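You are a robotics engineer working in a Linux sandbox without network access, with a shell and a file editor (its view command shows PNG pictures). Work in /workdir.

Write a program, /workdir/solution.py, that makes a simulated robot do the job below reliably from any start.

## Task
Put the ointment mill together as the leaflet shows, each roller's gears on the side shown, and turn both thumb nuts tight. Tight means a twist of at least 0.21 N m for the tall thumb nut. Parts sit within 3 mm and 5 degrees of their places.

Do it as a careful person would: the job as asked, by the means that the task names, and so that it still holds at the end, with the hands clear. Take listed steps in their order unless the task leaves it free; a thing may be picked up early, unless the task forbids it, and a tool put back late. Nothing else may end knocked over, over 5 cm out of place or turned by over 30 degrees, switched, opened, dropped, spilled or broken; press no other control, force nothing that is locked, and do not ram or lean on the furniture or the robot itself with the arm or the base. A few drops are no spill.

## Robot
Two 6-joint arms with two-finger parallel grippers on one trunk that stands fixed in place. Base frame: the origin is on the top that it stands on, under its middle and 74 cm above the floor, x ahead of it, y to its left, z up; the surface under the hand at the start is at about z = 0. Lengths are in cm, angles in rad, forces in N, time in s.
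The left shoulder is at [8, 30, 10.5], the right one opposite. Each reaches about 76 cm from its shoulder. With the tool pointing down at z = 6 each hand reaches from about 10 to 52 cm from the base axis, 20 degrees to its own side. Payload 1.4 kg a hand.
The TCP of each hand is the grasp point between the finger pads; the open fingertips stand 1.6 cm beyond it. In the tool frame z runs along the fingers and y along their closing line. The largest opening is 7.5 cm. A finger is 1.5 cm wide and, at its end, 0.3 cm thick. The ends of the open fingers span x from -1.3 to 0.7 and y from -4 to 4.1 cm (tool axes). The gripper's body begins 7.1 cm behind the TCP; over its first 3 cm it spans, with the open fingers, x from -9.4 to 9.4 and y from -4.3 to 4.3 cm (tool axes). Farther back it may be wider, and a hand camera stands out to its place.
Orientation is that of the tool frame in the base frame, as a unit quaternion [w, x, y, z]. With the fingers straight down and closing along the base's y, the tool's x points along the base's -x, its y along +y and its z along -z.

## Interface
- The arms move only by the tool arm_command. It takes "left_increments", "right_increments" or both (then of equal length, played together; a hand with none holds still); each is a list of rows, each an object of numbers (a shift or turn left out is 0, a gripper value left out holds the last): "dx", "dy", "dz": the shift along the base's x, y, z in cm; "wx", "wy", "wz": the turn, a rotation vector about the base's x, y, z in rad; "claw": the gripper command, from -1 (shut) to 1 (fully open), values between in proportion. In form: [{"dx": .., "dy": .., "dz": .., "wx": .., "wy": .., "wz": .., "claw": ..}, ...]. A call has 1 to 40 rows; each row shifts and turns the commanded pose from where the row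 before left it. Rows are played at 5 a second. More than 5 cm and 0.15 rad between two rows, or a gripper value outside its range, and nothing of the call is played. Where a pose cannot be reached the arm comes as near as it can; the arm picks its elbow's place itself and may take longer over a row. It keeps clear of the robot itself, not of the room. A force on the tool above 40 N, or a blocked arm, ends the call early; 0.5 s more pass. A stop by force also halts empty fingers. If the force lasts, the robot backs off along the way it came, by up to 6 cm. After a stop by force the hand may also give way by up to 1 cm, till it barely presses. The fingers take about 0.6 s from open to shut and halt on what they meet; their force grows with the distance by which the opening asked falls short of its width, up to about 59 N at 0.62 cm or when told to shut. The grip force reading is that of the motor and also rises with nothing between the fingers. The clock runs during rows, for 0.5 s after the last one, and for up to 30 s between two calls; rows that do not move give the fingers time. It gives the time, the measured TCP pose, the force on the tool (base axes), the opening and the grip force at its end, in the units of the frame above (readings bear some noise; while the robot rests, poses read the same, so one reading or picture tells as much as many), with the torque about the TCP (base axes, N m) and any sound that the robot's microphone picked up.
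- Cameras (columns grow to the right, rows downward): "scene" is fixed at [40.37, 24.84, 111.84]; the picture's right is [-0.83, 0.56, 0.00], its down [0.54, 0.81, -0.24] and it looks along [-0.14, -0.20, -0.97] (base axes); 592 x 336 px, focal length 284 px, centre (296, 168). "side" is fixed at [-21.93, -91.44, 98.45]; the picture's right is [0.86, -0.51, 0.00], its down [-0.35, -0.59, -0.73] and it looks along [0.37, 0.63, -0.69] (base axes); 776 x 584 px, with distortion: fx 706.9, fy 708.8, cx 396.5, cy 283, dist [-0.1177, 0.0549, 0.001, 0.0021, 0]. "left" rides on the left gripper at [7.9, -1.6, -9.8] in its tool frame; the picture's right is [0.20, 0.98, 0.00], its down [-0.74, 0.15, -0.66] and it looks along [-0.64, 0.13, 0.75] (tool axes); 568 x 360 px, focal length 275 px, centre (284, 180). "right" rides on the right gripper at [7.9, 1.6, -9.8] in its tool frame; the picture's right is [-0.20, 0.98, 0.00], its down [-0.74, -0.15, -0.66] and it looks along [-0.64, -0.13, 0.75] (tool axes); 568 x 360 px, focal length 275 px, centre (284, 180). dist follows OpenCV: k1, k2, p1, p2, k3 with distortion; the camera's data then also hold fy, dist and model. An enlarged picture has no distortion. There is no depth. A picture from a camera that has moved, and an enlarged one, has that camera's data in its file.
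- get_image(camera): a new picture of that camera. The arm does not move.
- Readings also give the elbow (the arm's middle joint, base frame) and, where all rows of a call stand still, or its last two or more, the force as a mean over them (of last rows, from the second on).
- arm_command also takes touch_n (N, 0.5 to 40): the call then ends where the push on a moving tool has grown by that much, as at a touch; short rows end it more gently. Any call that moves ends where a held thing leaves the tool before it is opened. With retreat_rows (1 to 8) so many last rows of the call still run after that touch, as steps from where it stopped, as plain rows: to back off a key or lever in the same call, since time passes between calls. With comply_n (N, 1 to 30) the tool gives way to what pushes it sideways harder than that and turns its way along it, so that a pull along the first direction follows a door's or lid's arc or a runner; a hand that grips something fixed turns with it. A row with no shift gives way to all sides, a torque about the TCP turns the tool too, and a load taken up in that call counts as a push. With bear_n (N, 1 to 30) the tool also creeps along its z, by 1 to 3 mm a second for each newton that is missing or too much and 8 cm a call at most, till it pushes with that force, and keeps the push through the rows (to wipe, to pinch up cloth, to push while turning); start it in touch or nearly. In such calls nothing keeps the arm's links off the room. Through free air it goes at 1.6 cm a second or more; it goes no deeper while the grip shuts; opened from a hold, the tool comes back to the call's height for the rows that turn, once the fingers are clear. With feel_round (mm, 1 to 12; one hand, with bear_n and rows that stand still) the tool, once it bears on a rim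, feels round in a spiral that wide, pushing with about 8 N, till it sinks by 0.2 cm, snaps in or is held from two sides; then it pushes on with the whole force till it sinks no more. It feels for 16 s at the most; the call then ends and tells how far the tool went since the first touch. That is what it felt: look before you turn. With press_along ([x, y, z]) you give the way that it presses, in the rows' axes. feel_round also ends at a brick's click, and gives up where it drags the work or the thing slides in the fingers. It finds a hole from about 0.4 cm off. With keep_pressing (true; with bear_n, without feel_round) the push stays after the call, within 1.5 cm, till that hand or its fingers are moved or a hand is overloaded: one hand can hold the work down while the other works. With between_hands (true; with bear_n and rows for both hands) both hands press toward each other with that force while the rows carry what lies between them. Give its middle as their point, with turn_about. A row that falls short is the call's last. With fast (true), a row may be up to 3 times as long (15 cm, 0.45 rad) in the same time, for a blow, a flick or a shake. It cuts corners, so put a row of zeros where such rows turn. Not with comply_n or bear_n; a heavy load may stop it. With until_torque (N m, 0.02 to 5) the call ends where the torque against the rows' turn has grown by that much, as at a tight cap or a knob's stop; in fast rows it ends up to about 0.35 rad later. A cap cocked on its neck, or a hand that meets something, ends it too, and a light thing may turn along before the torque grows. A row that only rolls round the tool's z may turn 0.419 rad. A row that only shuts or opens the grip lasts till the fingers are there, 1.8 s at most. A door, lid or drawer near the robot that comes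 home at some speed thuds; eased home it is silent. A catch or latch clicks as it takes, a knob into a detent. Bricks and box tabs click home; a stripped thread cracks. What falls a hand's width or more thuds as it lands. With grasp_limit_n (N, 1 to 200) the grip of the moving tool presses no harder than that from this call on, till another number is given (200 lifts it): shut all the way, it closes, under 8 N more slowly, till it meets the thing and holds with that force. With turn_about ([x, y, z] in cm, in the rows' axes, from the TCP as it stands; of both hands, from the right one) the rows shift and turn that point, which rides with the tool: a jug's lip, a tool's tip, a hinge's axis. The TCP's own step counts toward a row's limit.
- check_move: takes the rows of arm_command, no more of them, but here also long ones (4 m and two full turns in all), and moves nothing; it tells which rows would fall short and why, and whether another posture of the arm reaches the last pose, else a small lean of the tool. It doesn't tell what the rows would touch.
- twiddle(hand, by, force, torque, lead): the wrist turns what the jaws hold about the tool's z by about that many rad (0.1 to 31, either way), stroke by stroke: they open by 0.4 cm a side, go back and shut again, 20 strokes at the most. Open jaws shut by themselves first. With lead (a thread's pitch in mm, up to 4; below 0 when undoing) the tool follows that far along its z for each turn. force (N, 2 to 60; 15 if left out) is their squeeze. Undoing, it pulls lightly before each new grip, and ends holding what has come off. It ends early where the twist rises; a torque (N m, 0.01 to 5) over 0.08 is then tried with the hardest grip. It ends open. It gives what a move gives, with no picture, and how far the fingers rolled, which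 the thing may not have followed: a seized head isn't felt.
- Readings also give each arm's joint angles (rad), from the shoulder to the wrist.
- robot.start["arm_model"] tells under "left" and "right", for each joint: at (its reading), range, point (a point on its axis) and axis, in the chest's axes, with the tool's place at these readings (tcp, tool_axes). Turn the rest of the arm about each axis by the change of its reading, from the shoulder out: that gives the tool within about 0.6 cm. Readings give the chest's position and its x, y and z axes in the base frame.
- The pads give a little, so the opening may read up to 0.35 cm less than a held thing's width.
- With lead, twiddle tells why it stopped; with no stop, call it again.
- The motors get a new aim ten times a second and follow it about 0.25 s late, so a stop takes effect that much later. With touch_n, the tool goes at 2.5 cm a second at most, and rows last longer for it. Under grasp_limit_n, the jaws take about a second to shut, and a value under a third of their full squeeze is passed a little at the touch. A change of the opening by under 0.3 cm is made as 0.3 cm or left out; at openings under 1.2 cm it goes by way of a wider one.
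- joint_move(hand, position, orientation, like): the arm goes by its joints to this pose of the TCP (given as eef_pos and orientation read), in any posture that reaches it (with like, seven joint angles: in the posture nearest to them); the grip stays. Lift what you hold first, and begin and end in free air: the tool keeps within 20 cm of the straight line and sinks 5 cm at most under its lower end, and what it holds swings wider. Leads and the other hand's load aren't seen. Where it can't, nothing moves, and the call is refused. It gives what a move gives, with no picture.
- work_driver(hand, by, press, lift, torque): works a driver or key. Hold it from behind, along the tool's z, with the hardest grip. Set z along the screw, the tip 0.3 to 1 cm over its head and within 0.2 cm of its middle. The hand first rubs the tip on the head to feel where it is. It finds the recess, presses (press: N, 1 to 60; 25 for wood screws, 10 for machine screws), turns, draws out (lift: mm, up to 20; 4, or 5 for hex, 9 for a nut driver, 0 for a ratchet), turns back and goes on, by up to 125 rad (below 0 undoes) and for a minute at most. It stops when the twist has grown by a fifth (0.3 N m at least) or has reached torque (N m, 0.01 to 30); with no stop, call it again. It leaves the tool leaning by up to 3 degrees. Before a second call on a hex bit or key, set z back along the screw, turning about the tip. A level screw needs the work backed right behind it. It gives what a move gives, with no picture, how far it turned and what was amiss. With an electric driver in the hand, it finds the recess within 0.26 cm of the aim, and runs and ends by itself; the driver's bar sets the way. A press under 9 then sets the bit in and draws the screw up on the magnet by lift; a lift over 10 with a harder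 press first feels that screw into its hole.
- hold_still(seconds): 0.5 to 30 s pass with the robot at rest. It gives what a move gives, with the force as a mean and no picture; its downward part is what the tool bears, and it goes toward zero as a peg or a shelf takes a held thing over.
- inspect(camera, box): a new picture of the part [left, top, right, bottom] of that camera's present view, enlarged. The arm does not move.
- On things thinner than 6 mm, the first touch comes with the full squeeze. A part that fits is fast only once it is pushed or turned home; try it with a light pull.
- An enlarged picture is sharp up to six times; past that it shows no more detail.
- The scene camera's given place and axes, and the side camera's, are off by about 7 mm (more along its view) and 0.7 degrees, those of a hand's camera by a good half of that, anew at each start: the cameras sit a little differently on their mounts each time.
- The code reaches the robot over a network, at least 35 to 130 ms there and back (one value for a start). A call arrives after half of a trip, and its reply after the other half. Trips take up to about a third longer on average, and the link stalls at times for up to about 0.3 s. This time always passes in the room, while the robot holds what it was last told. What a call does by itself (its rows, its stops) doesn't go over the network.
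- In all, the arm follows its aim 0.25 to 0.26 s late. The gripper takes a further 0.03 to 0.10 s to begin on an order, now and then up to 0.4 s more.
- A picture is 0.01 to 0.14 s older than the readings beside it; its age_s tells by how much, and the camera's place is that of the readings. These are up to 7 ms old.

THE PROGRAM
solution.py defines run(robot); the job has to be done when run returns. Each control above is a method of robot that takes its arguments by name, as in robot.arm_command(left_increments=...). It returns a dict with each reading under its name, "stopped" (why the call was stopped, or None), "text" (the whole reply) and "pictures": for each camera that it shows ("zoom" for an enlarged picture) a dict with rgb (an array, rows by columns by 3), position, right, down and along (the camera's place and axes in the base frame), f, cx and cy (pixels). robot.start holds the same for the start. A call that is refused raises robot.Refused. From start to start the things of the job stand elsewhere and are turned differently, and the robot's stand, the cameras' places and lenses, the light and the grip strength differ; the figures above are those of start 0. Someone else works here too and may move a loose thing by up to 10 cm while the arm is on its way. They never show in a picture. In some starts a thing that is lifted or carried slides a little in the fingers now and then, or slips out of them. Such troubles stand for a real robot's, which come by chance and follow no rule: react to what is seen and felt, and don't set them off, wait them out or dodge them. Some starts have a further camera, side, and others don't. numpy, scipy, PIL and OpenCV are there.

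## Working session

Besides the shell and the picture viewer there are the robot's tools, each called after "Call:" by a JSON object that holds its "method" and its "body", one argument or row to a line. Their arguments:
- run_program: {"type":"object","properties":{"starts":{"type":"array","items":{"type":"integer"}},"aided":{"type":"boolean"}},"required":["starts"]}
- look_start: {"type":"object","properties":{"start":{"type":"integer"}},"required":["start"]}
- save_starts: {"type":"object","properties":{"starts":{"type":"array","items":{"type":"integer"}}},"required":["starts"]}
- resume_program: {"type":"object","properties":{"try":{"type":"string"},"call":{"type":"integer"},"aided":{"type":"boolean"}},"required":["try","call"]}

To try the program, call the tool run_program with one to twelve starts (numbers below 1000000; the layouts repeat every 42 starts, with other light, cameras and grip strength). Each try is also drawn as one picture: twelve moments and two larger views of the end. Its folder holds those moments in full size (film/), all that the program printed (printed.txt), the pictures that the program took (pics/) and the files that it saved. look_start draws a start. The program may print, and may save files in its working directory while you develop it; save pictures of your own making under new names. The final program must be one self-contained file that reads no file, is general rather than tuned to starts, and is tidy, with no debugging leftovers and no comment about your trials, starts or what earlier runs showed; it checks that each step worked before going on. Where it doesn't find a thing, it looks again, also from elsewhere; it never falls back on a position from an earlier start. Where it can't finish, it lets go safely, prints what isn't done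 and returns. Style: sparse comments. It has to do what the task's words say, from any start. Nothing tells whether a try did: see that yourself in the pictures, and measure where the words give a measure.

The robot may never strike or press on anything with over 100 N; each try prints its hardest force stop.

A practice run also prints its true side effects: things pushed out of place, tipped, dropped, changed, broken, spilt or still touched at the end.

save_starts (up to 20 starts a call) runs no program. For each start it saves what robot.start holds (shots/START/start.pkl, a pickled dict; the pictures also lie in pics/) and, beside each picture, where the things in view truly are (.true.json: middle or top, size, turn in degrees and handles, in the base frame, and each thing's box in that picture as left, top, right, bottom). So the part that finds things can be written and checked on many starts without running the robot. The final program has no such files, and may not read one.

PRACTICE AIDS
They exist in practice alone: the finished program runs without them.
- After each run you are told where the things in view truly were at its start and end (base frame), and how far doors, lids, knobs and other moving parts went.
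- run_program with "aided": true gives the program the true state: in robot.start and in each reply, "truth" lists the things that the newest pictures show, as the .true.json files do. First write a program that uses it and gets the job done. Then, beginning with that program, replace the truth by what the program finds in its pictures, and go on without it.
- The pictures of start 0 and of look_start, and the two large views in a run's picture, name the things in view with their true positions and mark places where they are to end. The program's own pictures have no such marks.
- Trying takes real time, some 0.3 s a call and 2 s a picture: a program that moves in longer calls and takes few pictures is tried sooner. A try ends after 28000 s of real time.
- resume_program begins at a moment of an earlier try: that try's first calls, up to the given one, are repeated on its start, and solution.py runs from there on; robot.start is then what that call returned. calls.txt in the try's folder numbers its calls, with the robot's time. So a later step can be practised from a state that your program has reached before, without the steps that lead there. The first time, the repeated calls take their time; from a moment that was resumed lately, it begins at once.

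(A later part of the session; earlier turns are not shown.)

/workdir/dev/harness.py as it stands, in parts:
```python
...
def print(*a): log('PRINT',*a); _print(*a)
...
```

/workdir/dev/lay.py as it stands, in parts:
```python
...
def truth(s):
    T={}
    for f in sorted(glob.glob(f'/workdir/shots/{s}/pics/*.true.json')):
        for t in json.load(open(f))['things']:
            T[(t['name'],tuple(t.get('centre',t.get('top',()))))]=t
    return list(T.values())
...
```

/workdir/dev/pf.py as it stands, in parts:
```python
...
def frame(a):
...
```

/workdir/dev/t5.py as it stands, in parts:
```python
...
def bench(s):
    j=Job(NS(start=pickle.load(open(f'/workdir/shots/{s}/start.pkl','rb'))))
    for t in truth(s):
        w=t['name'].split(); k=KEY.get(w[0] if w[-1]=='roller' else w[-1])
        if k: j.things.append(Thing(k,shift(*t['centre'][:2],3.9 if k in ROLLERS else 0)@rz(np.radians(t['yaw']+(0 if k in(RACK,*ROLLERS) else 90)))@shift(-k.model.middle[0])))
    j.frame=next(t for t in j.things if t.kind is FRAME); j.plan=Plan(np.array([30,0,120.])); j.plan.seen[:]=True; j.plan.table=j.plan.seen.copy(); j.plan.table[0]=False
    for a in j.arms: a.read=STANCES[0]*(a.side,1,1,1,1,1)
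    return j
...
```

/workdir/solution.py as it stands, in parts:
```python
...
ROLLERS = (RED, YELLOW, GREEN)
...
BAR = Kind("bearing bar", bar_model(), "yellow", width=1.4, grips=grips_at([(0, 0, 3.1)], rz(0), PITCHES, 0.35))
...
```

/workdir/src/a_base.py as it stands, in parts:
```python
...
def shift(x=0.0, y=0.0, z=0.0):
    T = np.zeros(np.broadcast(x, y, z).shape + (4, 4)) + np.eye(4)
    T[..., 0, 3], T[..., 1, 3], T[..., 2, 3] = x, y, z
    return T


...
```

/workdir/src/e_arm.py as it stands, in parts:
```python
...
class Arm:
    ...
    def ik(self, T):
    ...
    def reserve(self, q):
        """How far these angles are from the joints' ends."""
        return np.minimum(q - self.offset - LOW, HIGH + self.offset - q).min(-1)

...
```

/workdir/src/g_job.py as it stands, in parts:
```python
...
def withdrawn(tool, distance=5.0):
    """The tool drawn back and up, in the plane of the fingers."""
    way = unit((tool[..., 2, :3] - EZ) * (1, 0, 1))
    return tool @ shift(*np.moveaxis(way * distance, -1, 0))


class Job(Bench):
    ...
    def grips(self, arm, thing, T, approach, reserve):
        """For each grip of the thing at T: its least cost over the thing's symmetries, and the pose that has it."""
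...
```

```bash
cd /workdir && cat src/g_job.py; cat dev/harness.py; cat dev/t5.py; cat mk.sh; cat dev/x1.py; cat dev/lib.py
```

```text
# ---------------------------------------------------------------- the job

class Seat:
    """A part's place on the frame. It is brought to `approach` and lined up over each gate, the heights at which
    it meets the frame, till its key points are within the tolerance."""

    def __init__(self, kind, T, approach, gates, keys, tolerance):
        self.kind, self.T, self.approach, self.gates = kind, T, np.array(approach), gates
        self.keys, self.tolerance = np.array(keys), tolerance


SEATS = [Seat(PAN, shift(2.33, 0, FLOOR), (0, 0, 12.8), (8.65, 1.2), [(-6, 0, 0), (6, 0, 0)], 0.11),
         *(Seat(kind, shift(x, 0, AXLE) @ rz(-PI / 2), (0, 0, 8.5), (3.6,), [(-6.2, 0, 0), (6.2, 0, 0)], 0.11)
           for kind, x in zip(ROLLERS, SLOTS)),
         *(Seat(BAR, shift(SLOTS[1], STUD_Y * s, WALL_TOP - 2.41), (0, 0, 6), (3.05,), [(2.1, 0, 2.41), (-2, 0, 2.41)], 0.06)
           for s in BOTH),
         Seat(HOPPER, shift(STUD_X, 0, 10.49), (0, 0, 4.5), (1.86,), [(0, STUD_Y * s, 1.95) for s in BOTH], 0.07),
         *(Seat(NUT, shift(STUD_X, STUD_Y * s, 12.89), (0, 0, 3.5), (1.41,), [(0, 0, 0)], 0.05) for s in BOTH),
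         Seat(CHUTE, shift(-7, 0, FLOOR), (-2, 0, 4), (1.7,), [(-0.4, 6.4 * s, 0) for s in BOTH], 0.08)]
LIFT = np.array([0, 0, 4.5])


def withdrawn(tool, distance=5.0):
    """The tool drawn back and up, in the plane of the fingers."""
    way = unit((tool[..., 2, :3] - EZ) * (1, 0, 1))
    return tool @ shift(*np.moveaxis(way * distance, -1, 0))


class Job(Bench):

    # ------------------------------------------------------------ choosing hands and grips

    def strain(self, arm, tools, approach, reserve):
        """How awkward these tool poses are, with the way to and from them; endless where out of reach."""
        q = arm.ik(np.array([tools, shift(*approach) @ tools, withdrawn(tools)]))
        left = arm.reserve(q).min(0)
        return np.where(left > reserve, 0.1 / (0.05 + abs(left)) + 0.3 * q[0, ..., 4] ** 2 + 2 * (1 + tools[..., 2, 2]), np.inf)

    def grips(self, arm, thing, T, approach, reserve):
        """For each grip of the thing at T: its least cost over the thing's symmetries, and the pose that has it."""
        kind = thing.kind
        tools = T @ kind.turns[:, None] @ kind.grips
        costs = self.strain(arm, tools, approach, reserve)
        for i in np.flatnonzero(np.isfinite(costs).any(0)):
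            fit = np.isfinite(costs[:, i])
            poses = np.array([tools[fit, i], withdrawn(tools[fit, i], 2), withdrawn(tools[fit, i]), shift(*approach / 3) @ tools[fit, i]])
            room = self.clearance(arm, arm.ik(poses).reshape(-1, 6), kind.width + kind.slack, thing).reshape(4, -1).min(0)
            costs[fit, i] += np.where(room > 0, 0.3 / (0.3 + abs(room)), np.inf)
        return costs.min(0), T @ kind.turns[costs.argmin(0)]

    def spots(self, thing):
        """Poses on bare table at which the thing could be set down."""
        P = np.c_[rng.uniform((11, -55), (55, 55), (2500, 2)), np.zeros(2500)]
        size = norm((thing.model.hi - thing.model.lo)[:2]) / 2
        edge = cv2.distanceTransform(np.uint8(self.plan.table & self.plan.seen), cv2.DIST_L2, 3) * Plan.CELL
        P = P[self.plan.at(edge, self.plan.project(P)) > size]
        for model, T in [(t.model, t.T) for t in self.standing(thing)] + [(FIXTURES, np.eye(4))]:
            P = P[model.distance(apply(inv(T), P + 0.5 * EZ), 20) > size + 2.5]
        return shift(*P[:500].T) @ rz(rng.uniform(-PI, PI, len(P[:500])))

    def next_move(self, thing, seat):
        """The arm, its grip and the place to bring the thing to: its seat, or a spot to take it up from anew."""
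        kind = thing.kind
        take, sources = zip(*(self.grips(arm, thing, thing.T, LIFT, 0.04) for arm in self.arms))
        give, goals = zip(*(self.grips(arm, thing, self.frame.T @ seat.T, seat.approach, 0.06) for arm in self.arms))
        take, give = np.array(take), np.array(give)
        a, g = np.unravel_index((take + give).argmin(), take.shape)
        cost, goal, final = (take + give)[a, g], goals[a][g], True
        spots = self.spots(thing) if cost > 5 else []
        if len(spots):
            there = np.stack([self.strain(arm, spots[:, None] @ kind.grips, LIFT, 0.14) for arm in self.arms], 1)
            there[..., apply(kind.grips, self.arms[0].hand[0].corners)[..., 2].min(1) < 0.2] = np.inf
            far = 1 + 0.01 * (norm(spots[:, :2, 3] - thing.T[:2, 3], axis=1) + norm(spots[:, :2, 3] - self.frame.T[:2, 3], axis=1))
            onward = give
            for _ in range(3):
                via = there + (far + (there + onward).min((1, 2)))[:, None, None]
                onward = np.minimum(give, via.min(0))
            if (via + take).min() < cost:
                s, a, g = np.unravel_index((via + take).argmin(), via.shape)
                cost, goal, final = (via + take).min(), spots[s], False
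        if not np.isfinite(cost):
            raise Trouble(f"no hand can bring the {kind.name} from where it lies")
        thing.T = sources[a][g]
        return self.arms[a], kind.grips[g], goal, final

    # ------------------------------------------------------------ taking and setting down

    def pick(self, arm, thing, grip):
        kind = thing.kind
        self.travel(arm, arm.ik(withdrawn(thing.T @ grip)))
        arm.claw(kind.width + kind.slack)
        self.locate(arm, thing)
        arm.line(withdrawn(thing.T @ grip, 3))
        self.locate(arm, thing, 1)
        arm.line(withdrawn(thing.T @ grip, 0.15))
        self.locate(arm, thing, 0.6)
        arm.trim(thing.T @ grip, [(0, 0, TIP)], (0.18, 0.18, 0.13))
        arm.claw(0)
        if abs(arm.opening - kind.width + 0.15) > 0.45:
            arm.claw(kind.width + kind.slack)
            arm.line(withdrawn(arm.tool))
            raise Trouble(f"the fingers missed the {kind.name}")
        arm.load, arm.hold = thing, inv(grip @ nudge(gap(thing.T @ grip, arm.tool) * (1, 0, 1, 0, 1, 0)))
        arm.line(shift(*LIFT) @ arm.tool)
        self.inspect_load(arm, self.look(arm))

    def let_go(self, arm):
        thing = arm.load
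        thing.T, arm.load = arm.tool @ arm.hold, None
        arm.claw(thing.kind.width + thing.kind.slack)
        arm.line(withdrawn(arm.tool))

    def put_down(self, arm, T):
        thing = arm.load
        self.travel(arm, arm.ik(shift(*LIFT) @ T @ inv(arm.hold)))
        self.inspect_load(arm, self.look(arm))
        arm.line(shift(z=-0.3) @ T @ inv(arm.hold), 0.6)
        self.let_go(arm)
        thing.T = T
        self.locate(arm, thing, 1.5)

    def sight(self, arm):
        view = self.look(arm)
        self.anchor(arm, view)
        self.inspect_load(arm, view)

    def line_up(self, arm, seat, T):
        """Brings the load just over the pose T, so that the shoulder alone lowers it there."""
        for _ in range(7):
            self.sight(arm)
            goal, keys = T @ inv(arm.hold), apply(arm.hold, seat.keys)
            hover = shift(z=0.6) @ goal
            if norm(apply(arm.tool, keys) - apply(hover, keys), axis=1).max() > 0.6:
                arm.line(shift(z=0.15) @ hover)
            elif not arm.trim(hover, keys, (0.35, 0.35, 0.3)) + arm.trim(goal, keys, (seat.tolerance,) * 2 + (0.15,), coast=True):
                return

    def fit_in(self, arm, seat, T):
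        thing = arm.load
        self.travel(arm, arm.ik(shift(*seat.approach) @ T @ inv(arm.hold)))
        for gate in seat.gates:
            self.line_up(arm, seat, shift(z=gate) @ T)
            arm.dip((apply(arm.tool @ arm.hold, seat.keys) - apply(T, seat.keys))[:, 2].max() - gate + 0.7)
        self.sight(arm)
        if seat.kind is NUT:
            return
        arm.line(shift(z=-0.2) @ T @ inv(arm.hold), 0.5)
        self.sight(arm)
        self.let_go(arm)
        self.check(arm, thing)
        thing.fitted = True

    def check(self, arm, thing):
        view = self.look(arm)
        self.anchor(arm, view)
        thing.T, share = view.fit(thing.model, thing.T, [0.4] * 3 + [0.05] * 3, self.covers(arm, thing))

    def bring(self, seat):
        while True:
            thing = next(t for t in self.things if t.kind is seat.kind and not t.fitted)
            arm, grip, T, final = self.next_move(thing, seat)
            self.pick(arm, thing, grip)
            if final:
                return self.fit_in(arm, seat, T)
            self.put_down(arm, T)


# ================================================================ dev harness
import pickle as _pk, time as _tm, os as _os, glob as _gl, json as _js, traceback as _tb
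np.set_printoptions(precision=2,suppress=True,linewidth=200)
_L=open('log.txt','w'); _S=dict(clock=0,calls=0,n=0,truth={},wr=[],bench=None)
CFG=globals().get('CFG',{})
def log(*a): _L.write(f"{_S['clock']:.0f}#{_S['calls']} "+' '.join(' '.join(map(str,a)).split()).replace('[ ','[')+'\n'); _L.flush()
_print=print
def print(*a): log('PRINT',*a); _print(*a)
class _Proxy:
    def __init__(s,r): s._r=r; s.start=r.start; s.Refused=r.Refused
    def __getattr__(s,k):
        f=getattr(s._r,k)
        def g(**kw):
            r=f(**kw); _S['calls']+=1; _S['clock']=r.get('clock',_S['clock']); _S['reply']=r
            if r.get('truth'): _S['truth']=r['truth']
            if r.get('stopped'): log('STOPPED',r['stopped'])
            for key in r:
                if key not in('stopped','text','taken','truth','pictures','clock') and not key.startswith(('left_','right_','chest')) and 'joints allow' not in key and 'times;' not in key: log('KEY',key,r[key])
            return r
        return g
def _wrap(cls,name):
    def deco(f):
        old=getattr(cls,name,None)
        if old: setattr(cls,name,lambda s,*a,**k:f(old,s,*a,**k))
    return deco
def _name(model): return next((k.name for k in (FRAME,RACK,LEAFLET,*LOOSE) if k.model is model),'?')
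def _dots(im,view,model,T,covers,k=1,good=(0,255,0)):
    P,uv,n=view.edges(model,T,covers)
    if len(P)<1: return 0
    o,w=view.steps(uv,n,3); ok=((abs(o)<1.2)&(w>.3)).any(1)
    for q,g in zip(uv,ok): cv2.circle(im,tuple(int(v) for v in (q*k-.5)*16),12,good if g else (0,0,255),-1,cv2.LINE_AA,4)
    return len(P)
@_wrap(View,'fit')
def _f(old,s,model,prior,spread,covers=(),*a,**k):
    T,share=old(s,model,prior,spread,covers,*a,**k)
    if type(s) is View:
        if not hasattr(s,'im'): _S['n']+=1; s.no=_S['n']; s.im=((cv2.resize(s.rgb[...,::-1],None,fx=1.5,fy=1.5,interpolation=cv2.INTER_CUBIC)/255)**.7*255).astype(np.uint8)
        n=_dots(s.im,s,model,T,covers,1.5,(0,255,0) if model is FRAME.model else (255,255,0)); cv2.imwrite(f'v{s.no:03d}.jpg',s.im[::-1,::-1])
        m=shift(*apply(prior,model.middle)); d=gap(m,T@inv(prior)@m)
        log(f'  fit v{s.no} {_name(model)} q{share*100:.0f} n{n}',d[:3],np.round(d[3:]*1e3).astype(int))
    return T,share
@_wrap(Arm,'trim')
def _f(old,s,goal,points,*a,**k):
    e=lambda:(apply(s.tool,points)-apply(goal,points)).mean(0); e0=e(); n=old(s,goal,points,*a,**k); log('  trim',k,e0,'->',e(),n); return n
@_wrap(Arm,'follow')
def _f(old,s,path,*a,**k):
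    old(s,path,*a,**k); log('  follow',s.name[0],len(path),s.tool[:3,3].round(1),'err',(s.tool-s.fk(path[-1]))[:3,3],np.round((s.q-path[-1])*1e3).astype(int),'w',s.opening)
@_wrap(Arm,'command')
def _f(old,s,*a,**k):
    r=old(s,*a,**k); _S['wr'].append((_S['clock'],s.name,s.aim,s.read,s.force,s.moment,s.load and s.load.kind.name)); return r
def _yaw(T): return np.degrees(np.arctan2(T[1,0],T[0,0]))
def _cmp(b):
    out=[]
    for t in b.things:
        key={'red roller':'red g','yellow roller':'yellow','green roller':'green'}.get(t.kind.name,t.kind.name)
        tr=[u for u in b.robot.start.get('truth',[]) if key in u['name']]; c=apply(t.T,t.model.middle)
        if tr: u=min(tr,key=lambda u:norm(c-u['centre'])); out.append(f"{key}{(c-u['centre'])[:2].round(1)}{(_yaw(t.T)-u['yaw']+45)%90-45:.0f}")
        else: out.append(f'{key}@{c[:2].round(1)}{_yaw(t.T):.0f}')
    return ' '.join(out)
@_wrap(Bench,'identify')
def _f(old,s,plan,*a,**k):
    t0=_tm.process_time(); r=old(s,plan,*a,**k); im=plan.rgb[...,::-1].copy(); _S['n']+=1
    _pk.dump((plan.eye,cv2.imencode('.png',plan.rgb)[1],np.packbits(plan.seen),plan.table_colour),open(f"plan{_S['n']:03d}.pkl",'wb'))
    for t in s.things: _dots(im,plan,t.model,t.T,())
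    cv2.imwrite(f"v{_S['n']:03d}.jpg",im); log('identify v%d'%_S['n'],f'{_tm.process_time()-t0:.0f}s missing',[k.name for k in r],_cmp(s)); return r
@_wrap(Bench,'route')
def _f(old,s,*a,**k):
    t0=_tm.process_time()
    try: return old(s,*a,**k)
    finally:
        if _tm.process_time()-t0>1: log('  route time',round(_tm.process_time()-t0,1))
@_wrap(Bench,'calibrate')
def _f(old,s):
    m=[a.mount for a in s.arms]; old(s)
    for a,x in zip(s.arms,m): log('calib',np.round(a.offset*1e3),gap(x,a.mount)*[1,1,1,1e3,1e3,1e3])
    log(_cmp(s))
class _P(_pk.Pickler):
    def persistent_id(s,o):
        for k,v in _NAMED.items():
            if o is v: return k
        if isinstance(o,type) and globals().get(o.__name__) is o: return 'cls:'+o.__name__
class _U(_pk.Unpickler):
    def persistent_load(s,k): return globals()[k[4:]] if k.startswith('cls:') else _NAMED[k]
_NAMED={k:v for k,v in globals().items() if isinstance(v,Kind)}
_NAMED.update({k+'.m':v.model for k,v in list(_NAMED.items())})
def checkpoint(b,tag):
    keep={k:vars(b.plan).pop(k) for k in('colours','image','table') if k in vars(b.plan)}
    _P(open(f"ck_{_S['clock']}.pkl",'wb')).dump((b,b.robot.start,_S['calls'],_S['n'],_S['reply'].get('left_eef_pos'),_S['reply'].get('right_eef_pos'))); vars(b.plan).update(keep)
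    log('CHECKPOINT',tag,f'cpu {_tm.process_time():.0f}')
_run=globals().get('run')
def run(robot):
    r=_NAMED['robot']=_Proxy(robot); b=None
    if robot.start.get('clock',1)>0:
        c=robot.start['clock']
        for f in sorted(_gl.glob('/workdir/runs/*/ck_*.pkl'),key=lambda f:abs(float(f.split('ck_')[1][:-4])-c)):
            b,r.start,_S['calls'],_S['n'],pl,pr=_U(open(f,'rb')).load()
            if norm(np.r_[pl,pr]-np.r_[robot.start['left_eef_pos'],robot.start['right_eef_pos']])<.5: break
        log('resumed',f,c); _S['clock']=c; _S['reply']=robot.start
    try: main(r,b)
    except BaseException: log(_tb.format_exc()[-1500:]); _print(_tb.format_exc()[-400:])
    finally:
        _pk.dump(_S['wr'],open('wr.pkl','wb')); log('END cpu',round(_tm.process_time()),'rss',__import__('resource').getrusage(0).ru_maxrss//1000)
exec(open('/workdir/dev/lib.py').read())
from types import SimpleNamespace as NS
KEY={'frame':FRAME,'leaflet':LEAFLET,'rack':RACK,'red':RED,'yellow':YELLOW,'green':GREEN,'pan':PAN,'chute':CHUTE,'hopper':HOPPER,'bar':BAR,'nut':NUT}
def bench(s):
    j=Job(NS(start=pickle.load(open(f'/workdir/shots/{s}/start.pkl','rb'))))
    for t in truth(s):
        w=t['name'].split(); k=KEY.get(w[0] if w[-1]=='roller' else w[-1])
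        if k: j.things.append(Thing(k,shift(*t['centre'][:2],3.9 if k in ROLLERS else 0)@rz(np.radians(t['yaw']+(0 if k in(RACK,*ROLLERS) else 90)))@shift(-k.model.middle[0])))
    j.frame=next(t for t in j.things if t.kind is FRAME); j.plan=Plan(np.array([30,0,120.])); j.plan.seen[:]=True; j.plan.table=j.plan.seen.copy(); j.plan.table[0]=False
    for a in j.arms: a.read=STANCES[0]*(a.side,1,1,1,1,1)
    return j
def go(j,a,T):
    o=j.arms[a is j.arms[0]]; o.read=STANCES[0]*(o.side,1,1,1,1,1); q=a.ik(T)
    try: n=len(j.route(a,q))
    except Trouble: n='X'
    a.read=q; return n
if __name__=='__main__':
  for s in map(int,sys.argv[1:]):
    j=bench(s); out=[]; t0=time.time()
    for seat in SEATS:
        th=next(t for t in j.things if t.kind is seat.kind and not t.fitted); o=seat.kind.name.split()[0 if seat.kind in ROLLERS else -1][:3]+':'
        for i in range(4):
            try: a,g,T,fin=j.next_move(th,seat)
            except Trouble as e: o+='FAIL'; th.T=j.frame.T@seat.T; break
            n1=go(j,a,withdrawn(th.T@g)); a.opening=th.kind.width; a.load,a.hold=th,inv(g); a.read=a.ik(shift(*LIFT)@th.T@g)
            n2=go(j,a,shift(*(seat.approach if fin else LIFT))@T@g); a.load=None; th.T=T; a.opening+=th.kind.slack; a.read=a.ik(withdrawn(T@g))
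            o+=f"{a.name[0]}{np.degrees(np.arccos(-(T@g)[2,2])):.0f}"+('' if 'X' not in(n1,n2) else f'({n1},{n2})')
            if fin: break
        th.fitted=True; out.append(o)
    print(s,j.frame.T[:2,3].round(),f'{time.time()-t0:.0f}s',' '.join(out),flush=True)
#!/bin/bash
cd /workdir; cat src/*.py dev/harness.py dev/$1.py > solution.py; python3 -m py_compile solution.py
def main(robot,b):
    b=Bench(robot)
    for arm in b.arms: arm.jump(np.r_[arm.q[0],STANCES[0][1:]])
    b.survey(); b.calibrate()
    for arm in b.arms: b.stand(arm)
    arm.rest(); checkpoint(b,'calibrated')
import sys,time,glob,pickle; sys.path.insert(0,'/workdir/dev')
from ds import load,STARTS,mont
from lay import truth
for f in sorted(glob.glob('/workdir/src/*.py')): exec(compile(open(f).read(),f,'exec'))
np.set_printoptions(precision=2,suppress=True,linewidth=180)
def dots(view,model,T,covers=(),k=1,im=None,good=(0,255,0)):
    if im is None: im=((cv2.resize(view.rgb[...,::-1],None,fx=k,fy=k,interpolation=cv2.INTER_CUBIC)/255)**.6*255).astype(np.uint8)
    P,uv,n=view.edges(model,T,covers)
    o,w=view.steps(uv,n,3); ok=((abs(o)<1.2)&(w>.3)).any(1)
    for q,g in zip(uv,ok): cv2.circle(im,tuple(int(v) for v in (q*k-.5)*16),14,good if g else (0,0,255),-1,cv2.LINE_AA,4)
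    return im
def toolpose(r,h):
    w,x,y,z=r[h+'_orientation']; return pose(Rotation.from_quat([x,y,z,w]).as_matrix(),r[h+'_eef_pos'])
def loadplan(f):
    eye,png,seen,col=pickle.load(open(f,'rb')); p=Plan(eye); p.rgb=cv2.imdecode(png,1); p.seen=np.unpackbits(seen)[:p.seen.size].reshape(p.seen.shape)>0; p.table_colour=col; return p
```

View /workdir/start0/pics/000_side.png

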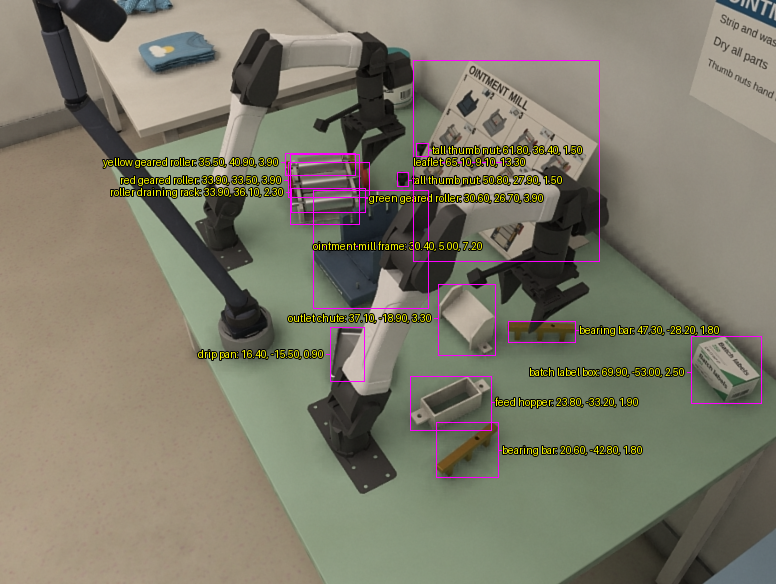

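```bash
cd /workdir && ls runs | tail -20 && ls runs/014_start0 && cat runs/014_start0/log.txt | tail -30; cat dev/lay.py; cat dev/ed.py; python3 -c "
import sys; sys.path.insert(0,'dev')
from lay import truth
for t in truth(0): print(t)
"
```

```text
008_start3
009_start0
009_start13
009_start17
009_start2
009_start20
009_start38
009_start5
009_start8
010_start0
010_start28
011_start1
011_start2
012_start1
012_start6
013_start1
014_start0
014_start13
014_start20
014_start38
calls.txt
ck_182.8.pkl
film
film.png
log.txt
pics
plan001.pkl
printed.txt
solution.py
v001.jpg
v002.jpg
v003.jpg
v004.jpg
v005.jpg
v006.jpg
v007.jpg
v008.jpg
v009.jpg
v010.jpg
v011.jpg
v012.jpg
v013.jpg
v014.jpg
v015.jpg
wr.pkl
120#45 follow r 44 [28.8 0.9 27.6] err [-0.16 0.08 0.24] [3 -5 -2 -2 3 1] w 7.5
121#47 fit v9 frame q88 n760 [0.01 -0.11 0.98] [-34 0 -6]
130#48 KEY right joints allow a turn about the tool's z of [0.524, -3.665]
132#49 KEY right joints allow a turn about the tool's z of [0.175, -4.189]
132#49 follow r 25 [22.9 -2.7 24.6] err [-0.04 -0.1 0.27] [3 -10 -1 -1 -9 5] w 7.5
134#51 fit v10 frame q88 n1002 [-0.03 0.08 0.22] [13 19 8]
139#52 KEY right joints allow a turn about the tool's z of [1.047, -3.142]
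139#52 follow r 19 [30.6 0.7 23.2] err [-0.07 -0.19 0.2 ] [-1 -9 0 5 -7 0] w 7.5
140#54 fit v11 frame q83 n917 [0.15 0.26 -0.2 ] [13 -9 5]
145#55 KEY right joints allow a turn about the tool's z of [0.175, -0.873]
145#55 follow r 12 [20.2 4.5 24.2] err [-0.23 -0.17 -0.36] [0 5 4 11 6 3] w 7.5
146#57 fit v12 frame q87 n912 [0.11 0.03 0.26] [-2 -1 3]
150#58 KEY right joints allow a turn about the tool's z of [0.349, -3.84]
150#58 follow r 11 [26. 0.9 22.3] err [0.16 -0.11 -0.02] [-2 1 -3 3 -7 5] w 7.5
151#60 fit v13 frame q83 n987 [-0.02 0. 0.02] [1 2 -1]
161#61 KEY right joints allow a turn about the tool's z of [4.014, -0.175]
163#62 KEY right joints allow a turn about the tool's z of [4.014, -0.175]
163#62 follow r 23 [24.1 3.9 22.8] err [-0.17 0.05 0.14] [2 -2 -6 4 8 -5] w 7.5
164#64 fit v14 frame q86 n631 [-0.06 0.06 0.25] [2 -2 1]
168#65 KEY right joints allow a turn about the tool's z of [4.014, -0.175]
168#65 follow r 11 [27.6 -6.7 23.6] err [-0.09 -0.11 0.31] [1 -6 -6 7 0 0] w 7.5
170#67 fit v15 frame q90 n795 [-0.1 0.01 -0.11] [1 11 1]
170#67 calib [28. 9. 2. -26. -29. -51.] [-0.22 0.09 0.18 1.24 -0.16 2.11]
170#67 calib [-4. 15. -10. -36. 18. 13.] [-0.02 0.14 0.17 -7.57 -4.91 -4.25]
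170#67 frame[1.3 0.2]0 leaflet[1.2 0.3]-0 rack[0.8 0.3]2 red g[1. 0.3]2 yellow[0.7 0.3]2 green[1.3 0.1]2 drip pan[0.7 -0.3]-0 chute[1.3 0.3]-0 hopper[1.2 0.2]0 bearing bar[1.2 0.3]-0 bearing bar[1.3 0.3]0 thumb nut[1.2 0.3]26 thumb nut[1.3 0.3]37 other thing@[71.6 -56. ]79 other thing@[72.1 -48.9]83
179#68 KEY right joints allow a turn about the tool's z of [2.269, -2.094]
181#69 KEY right joints allow a turn about the tool's z of [2.094, -2.094]
181#69 follow r 42 [-4.6 -53.7 25.5] err [0.18 0.22 0.26] [2 -12 0 4 1 -1] w 7.5
183#71 CHECKPOINT calibrated cpu 11
183#71 END cpu 11 rss 181
import json,glob,pickle,numpy as np
def truth(s):
    T={}
    for f in sorted(glob.glob(f'/workdir/shots/{s}/pics/*.true.json')):
        for t in json.load(open(f))['things']:
            T[(t['name'],tuple(t.get('centre',t.get('top',()))))]=t
    return list(T.values())
if __name__=='__main__':
  for s in range(44):
    d=pickle.load(open(f'shots/{s}/start.pkl','rb'))
    print('==',s,[(c,p['rgb'].shape[:2],p['f'],np.round(p['position']).tolist()) for c,p in d['pictures'].items()])
    print('   '+'; '.join(f"{t['name'].replace(' geared roller','').replace('ointment mill ','').replace('roller draining ','').replace('tall thumb ','').replace('bearing ','')} {t['centre'][0]:.0f},{t['centre'][1]:.0f} {t['yaw']:.0f}" for t in truth(s)))
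def sub(f,a,b,n=1):
    p='/workdir/'+('' if '/' in f else 'src/')+f; s=open(p).read()
    assert s.count(a)>=1,('missing',f,a[:70]); assert n==0 or s.count(a)==n,('many',s.count(a),f,a[:70])
    open(p,'w').write(s.replace(a,b))
def span(f,a,z,b):
    p='/workdir/'+('' if '/' in f else 'src/')+f; s=open(p).read(); assert s.count(a)==1,(s.count(a),f,a); i=s.index(a); j=s.index(z,i+1) if z else len(s)
    open(p,'w').write(s[:i]+b+s[j:])
{'name': 'drip pan', 'centre': [16.4, -15.5, 0.9], 'size': [10.6, 12.2, 1.8], 'yaw': -34.0, 'tilt': 0, 'foot_top_z': [0.0, 1.8], 'box': [330, 327, 364, 381]}
{'name': 'outlet chute', 'centre': [37.1, -18.9, 3.3], 'size': [14.8, 5.8, 6.6], 'yaw': -88.0, 'tilt': 0, 'foot_top_z': [0.0, 6.6], 'box': [438, 284, 495, 355]}
{'name': 'feed hopper', 'centre': [23.8, -33.2, 1.9], 'size': [14.8, 4.4, 3.8], 'yaw': -1.0, 'tilt': 0, 'foot_top_z': [0.0, 3.8], 'box': [410, 376, 491, 430]}
{'name': 'bearing bar', 'centre': [20.6, -42.8, 1.8], 'size': [1.4, 12.4, 3.6], 'yaw': -80.0, 'tilt': 0, 'foot_top_z': [0.0, 3.6], 'box': [436, 422, 498, 477]}
{'name': 'bearing bar', 'centre': [47.3, -28.2, 1.8], 'size': [1.4, 12.4, 3.6], 'yaw': -123.0, 'tilt': 0, 'foot_top_z': [0.0, 3.6], 'box': [508, 321, 575, 342]}
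{'name': 'red geared roller', 'centre': [33.9, 33.5, 3.9], 'size': [18.4, 6.4, 6.4], 'yaw': -19.0, 'tilt': 15, 'foot_top_z': [0.0, 7.8], 'box': [288, 162, 369, 197]}
{'name': 'yellow geared roller', 'centre': [35.5, 40.9, 3.9], 'size': [16.6, 5.1, 5.1], 'yaw': -19.0, 'tilt': 15, 'foot_top_z': [0.8, 7.0], 'box': [285, 153, 355, 175]}
{'name': 'green geared roller', 'centre': [30.6, 26.7, 3.9], 'size': [16.6, 4.1, 4.1], 'yaw': -19.0, 'tilt': 15, 'foot_top_z': [1.4, 6.4], 'box': [291, 188, 365, 212]}
{'name': 'tall thumb nut', 'centre': [50.8, 27.9, 1.5], 'size': [2.8, 2.7, 2.9], 'yaw': -26.0, 'tilt': 0, 'foot_top_z': [0.0, 2.9], 'box': [397, 172, 408, 186]}
{'name': 'tall thumb nut', 'centre': [61.8, 36.4, 1.5], 'size': [2.8, 2.7, 2.9], 'yaw': -127.0, 'tilt': 0, 'foot_top_z': [0.0, 2.9], 'box': [416, 143, 428, 156]}
{'name': 'roller draining rack', 'centre': [33.9, 36.1, 2.3], 'size': [14.0, 24.9, 4.5], 'yaw': -19.0, 'tilt': 0, 'foot_top_z': [0.0, 4.5], 'box': [290, 154, 359, 224]}
{'name': 'ointment mill frame', 'centre': [30.4, 5.0, 7.2], 'size': [17.0, 20.2, 14.3], 'yaw': -90.0, 'tilt': 0, 'foot_top_z': [0.0, 14.3], 'box': [313, 190, 428, 308]}
{'name': 'leaflet', 'centre': [65.1, 9.1, 13.3], 'size': [42.0, 19.3, 26.5], 'yaw': -89.0, 'tilt': 0, 'foot_top_z': [0.0, 26.5], 'box': [413, 60, 599, 261]}
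{'name': 'batch label box', 'centre': [69.9, -53.0, 2.5], 'size': [10.0, 6.0, 5.0], 'yaw': -102.0, 'tilt': 0, 'foot_top_z': [0.0, 5.0], 'box': [691, 336, 761, 403]}
```

```bash
cd /workdir && for s in 0 13 20 38; do grep -A2 calib runs/014_start$s/log.txt | head -3 | cut -c1-200; done; cat > dev/t6.py <<'E'
__name__='x'
exec(open('/workdir/dev/t5.py').read())
for s in map(int,sys.argv[1:]):
    j=bench(s); print('==',s,j.frame.T[:2,3].round())
    for seat in SEATS:
        th=next(t for t in j.things if t.kind is seat.kind and not t.fitted); k=th.kind; T=j.frame.T@seat.T
        o=[]
        for a in j.arms:
            tools=T@k.turns[:,None]@k.grips
            r=a.reserve(a.ik(np.array([tools,shift(*seat.approach)@tools,withdrawn(tools)])))
            c,_=j.grips(a,th,T,seat.approach,0.06)
            o.append(''.join('O' if np.isfinite(c[i]) else 'c' if r[:,:,i].min(0).max()>.06 else 'w' if r[:2,:,i].min(0).max()>.06 else 'a' if r[0,:,i].max()>.06 else '.' for i in range(len(c))))
        print(f'{k.name:14}',*o); th.T=T; th.fitted=True
E
python3 dev/t6.py 0 1 8 11 13 15
```

```text
170#67 calib [28. 9. 2. -26. -29. -51.] [-0.22 0.09 0.18 1.24 -0.16 2.11]
170#67 calib [-4. 15. -10. -36. 18. 13.] [-0.02 0.14 0.17 -7.57 -4.91 -4.25]
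170#67 frame[1.3 0.2]0 leaflet[1.2 0.3]-0 rack[0.8 0.3]2 red g[1. 0.3]2 yellow[0.7 0.3]2 green[1.3 0.1]2 drip pan[0.7 -0.3]-0 chute[1.3 0.3]-0 hopper[1.2 0.2]0 bearing bar[1.2 0.3]-0 bearing bar[1.3 0
174#72 calib [14. 1. 11. 6. 8. 9.] [-0.22 -0. 0.15 -2.39 3.64 4.45]
174#72 calib [-21. 16. 4. 13. 21. 47.] [0.13 -0.52 -0.25 -4.83 1.11 -0.94]
174#72 frame[0.2 -0. ]0 leaflet[-0.6 -1.1]1 rack[0. -0.]-0 red g[0.1 -0. ]-0 yellow[-0. -0.1]-0 green[0. -0.1]-0 drip pan[0.4 0.1]6 chute[-0.1 -0.1]0 hopper[0.2 0. ]0 bearing bar[0.3 0.1]-0 bearing ba
133#60 calib [-1. -4. 19. -17. -13. 18.] [-0.31 -0.17 0.58 1.16 1.23 2.59]
133#60 calib [-24. 6. 15. 25. 8. 6.] [-0.01 -0.13 -0.56 -1.46 0.77 0.44]
133#60 frame[0.1 -0.4]-1 leaflet[1. -0.8]1 rack[0.2 -0.4]-0 red g[0.2 -0.4]-0 yellow[0.2 -0.3]-0 green[0.2 -0.3]-0 drip pan[-0. -0.4]-0 chute[0.1 -0.8]-0 hopper[-0.2 -0.5]-1 bearing bar[-0.1 -0.8]0 be
201#79 calib [6. 4. 1. 16. -15. -3.] [-0.45 0.12 -0.4 5.75 -3.05 0.16]
201#79 calib [-19. 28. 4. 45. -0. -3.] [0.07 -0.11 -1.08 -2.64 -9.89 -9.16]
201#79 frame[-0. -0.1]-0 leaflet@[66.3 8.6]-180 rack[-0.5 0.2]1 red g[-0.4 0.2]1 yellow[-0.5 0.1]1 green[-0.2 0.1]1 drip pan[0.5 -0.4]2 chute[0.1 0.2]1 hopper[0.9 -0.3]1 bearing bar[0.6 -0.6]1 bearing
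== 0 [30.  5.]
drip pan       cccaaaa.ccOcaaaccccaaa..cccccaaacccaaa..cccccaaa ccccaa..ccaaa...ccccaa..cccaa...ccOcaa..cccaa...
red roller     ccOOOcc.....ww ......wccOOccc
yellow roller  ccOOccc....... .......ccOOccc
green roller   OOOOOOO....... .......OOOOOOO
bearing bar    OOOOaa.......... Oaa.............
bearing bar    OOOaa........... OOOaa...........
hopper         OOOOa...OOOOa... OOOa....OOOa....
thumb nut      OOOOa.aw OOa.....
thumb nut      OOOw...a OOOO...a
chute          OOOOccwa.......OOOOOcwa.......OO OOOwa........aOOOOOOcwa.......OO
== 1 [30. 15.]
drip pan       cccaaaacccOccaaccccaaacccccccaaccccaaaacccccaaac cccaa...ca......ccca....caa.....ccaa....cca.....
red roller     ccOOOcc.....cc ......cccOOcw.
yellow roller  ccOOccc.....ac ......wccOOcc.
green roller   cOOOOOO.....ac ......wOOOOOa.
bearing bar    OOOOOa.......... ................
bearing bar    OOOOaa.......... OOa.............
hopper         OOOOaaaOOOOOaaaO OO......OO......
thumb nut      OOOOa.aw O.......
thumb nut      OOOOa.aw OOO.....
chute          OOOOccaa........OOOOccwa.......O ................OOOwa........awO
== 8 [30. 10.]
drip pan       ccccaaaaccOccaacccccaaa.cccccaaccccaaaaccccccaac ccccaa..cca.....cccaa...ccaa....ccOaa...ccaa....
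red roller     ccOOOcc......w .....wwccOOcca
yellow roller  ccOOccc......a ......wccOOcca
green roller   cOOOOOO....... .......OOOOOOa
bearing bar    OOOOaa.......... a...............
bearing bar    OOOOa........... OOOa............
hopper         OOOOa..OOOOOa..O OOO.....OOO.....
thumb nut      OOOOa.aw OO......
thumb nut      OOOO..aw OOOa...a
chute          OOOOccwa........OOOOcca.......OO Owaa..........aaOOOOca.......wOO
== 11 [ 30. -15.]
drip pan       cca.....ccaa....caa.....ccca....ca......cccaa... ccccaaaccccaaaaccccccaaccccaaaccccOccaaccccaaaac
red roller     ccOOcw.......c .....ccccOOOcc
yellow roller  ccOOcc.......w .....acccOOccc
green roller   OOOOOa.......w .....accOOOOOO
bearing bar    OOa............. OOOOaa..........
bearing bar    ................ OOOOOa..........
hopper         OO......OO...... OOOOaaaOOOOOaaaO
thumb nut      OOO..... OOOOa.aw
thumb nut      O....... OOOOa.aw
chute          OOOwa........awO................ OOOOccwa.......OOOOOccaa........
== 13 [25. 10.]
drip pan       ccccaaaaccOccaccccccaaaacccccaacccccaaaacccccaaa ccccaa..ccaa....ccccaa..cccaa...ccOca...cccaa...
red roller     ccOOOcc......a .......OcOOcca
yellow roller  ccOOccc....... .......ccOOcca
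green roller   cOOOOOO....... .......OOcccc.
bearing bar    OOOOaa.......... a...............
bearing bar    OOOOaa.......... OOOaa..........O
hopper         OOOOaa..OOOOaa.. OOOa....OOOa....
thumb nut      OOOOa.aa OOa.....
thumb nut      OOOOa.aw OOOO...a
chute          OOOOccwa......OOcccOccwa.....OOc aaaa..........aacOOOcwa.....aOOc
== 15 [ 30. -15.]
drip pan       cca.....ccaa....caa.....ccca....ca......cccaa... ccccaaaccccaaaaccccccaaccccaaaccccOccaaccccaaaac
red roller     ccOOcw.......c .....ccccOOOcc
yellow roller  ccOOcc.......w .....acccOOccc
green roller   OOOOOa.......w .....accOOOOOO
bearing bar    OOa............. OOOOaa..........
bearing bar    ................ OOOOOa..........
hopper         OO......OO...... OOOOaaaOOOOOaaaO
thumb nut      OOO..... OOOOa.aw
thumb nut      O....... OOOOa.aw
chute          OOOwa........awO................ OOOOccwa.......OOOOOccaa........
```

```bash
cd /workdir && cat > dev/t7.py <<'E'
__name__='x'
exec(open('/workdir/dev/t5.py').read())
for s in map(int,sys.argv[1:]):
    j=bench(s); print('==',s,j.frame.T[:2,3].round())
    for seat in SEATS:
        th=next(t for t in j.things if t.kind is seat.kind and not t.fitted); k=th.kind; T=th.T
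        o=[]
        for a in j.arms:
            tools=T@k.turns[:,None]@k.grips
            r=a.reserve(a.ik(np.array([tools,shift(*LIFT)@tools,withdrawn(tools)])))
            c,_=j.grips(a,th,T,LIFT,0.04)
            o.append(''.join('O' if np.isfinite(c[i]) else 'c' if r[:,:,i].min(0).max()>.04 else 'w' if r[:2,:,i].min(0).max()>.04 else 'a' if r[0,:,i].max()>.04 else '.' for i in range(len(c))))
        if k in (*ROLLERS,BAR): print(f'{k.name:14}',T[:3,3].round(1),*o)
        th.T=j.frame.T@seat.T; th.fitted=True
E
python3 dev/t7.py 0 8 11 13 15
```

```text
== 0 [30.  5.]
red roller     [33.  33.8  3.9] OOOOOOO....... cccccccccccccc
yellow roller  [35.5 40.9  3.9] OOOOOOO....... ..cccc....ccc.
green roller   [30.6 26.7  3.9] OOOOOOO.....a. OccOccccccccOO
bearing bar    [ 20.6 -42.8   0. ] ................ OOOOOOOO......OO
bearing bar    [ 47.3 -28.2   0. ] ................ cOOOOw..........
== 8 [30. 10.]
red roller     [33.3 33.7  3.9] OOOOOOO....... ccccccc..ccccc
yellow roller  [33.3 41.2  3.9] OOOOOOO....... cccc.......ccc
green roller   [33.2 26.2  3.9] OOOOOOO....... ccccccc..wcccc
bearing bar    [ 58.5 -34.8   0. ] ................ OOOa............
bearing bar    [ 40.2 -27.3   0. ] a............... OOOOOOOa........
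== 11 [ 30. -15.]
red roller     [35.4 15.6  3.9] OOOOOOc....... OOOOccc....ccc
yellow roller  [34.4 23.   3.9] OOOOOOO....... OOOOccc...wccc
green roller   [36.3  8.1  3.9] OOOOOOO......w OOOOOOO......c
bearing bar    [ 36.4 -64.3   0. ] ................ aaaaaaaa..aaaaww
bearing bar    [ 57.  -56.1   0. ] ................ cOa.............
== 13 [25. 10.]
red roller     [25.7 30.9  3.9] cccOOOO......a ccccccc..ccccc
yellow roller  [25.4 38.4  3.9] OOOOOOO....aaa ccccccc.wccccc
green roller   [26.1 23.4  3.9] OOOOOOO....aaa ccccccc..wcccc
bearing bar    [ 54.9 -21.5   0. ] ................ ........OOOOa...
bearing bar    [ 23.7 -28.8   0. ] ........O....... .......cOOOOOOOO
== 15 [ 30. -15.]
red roller     [27.7 10.9  3.9] OOOOOOO....... cOOOOOO.cOOOOO
yellow roller  [30.4 17.9  3.9] OOOOOOO....... cOOOOOcwOOOOOO
green roller   [24.9  3.9  3.9] OOOOOOO....... OOOOOOO.wcOOOO
bearing bar    [ 40.2 -50.    0. ] ................ ....OOOOOOOOOOwa
bearing bar    [ 62.2 -44.1   0. ] ................ ........cca.....
```

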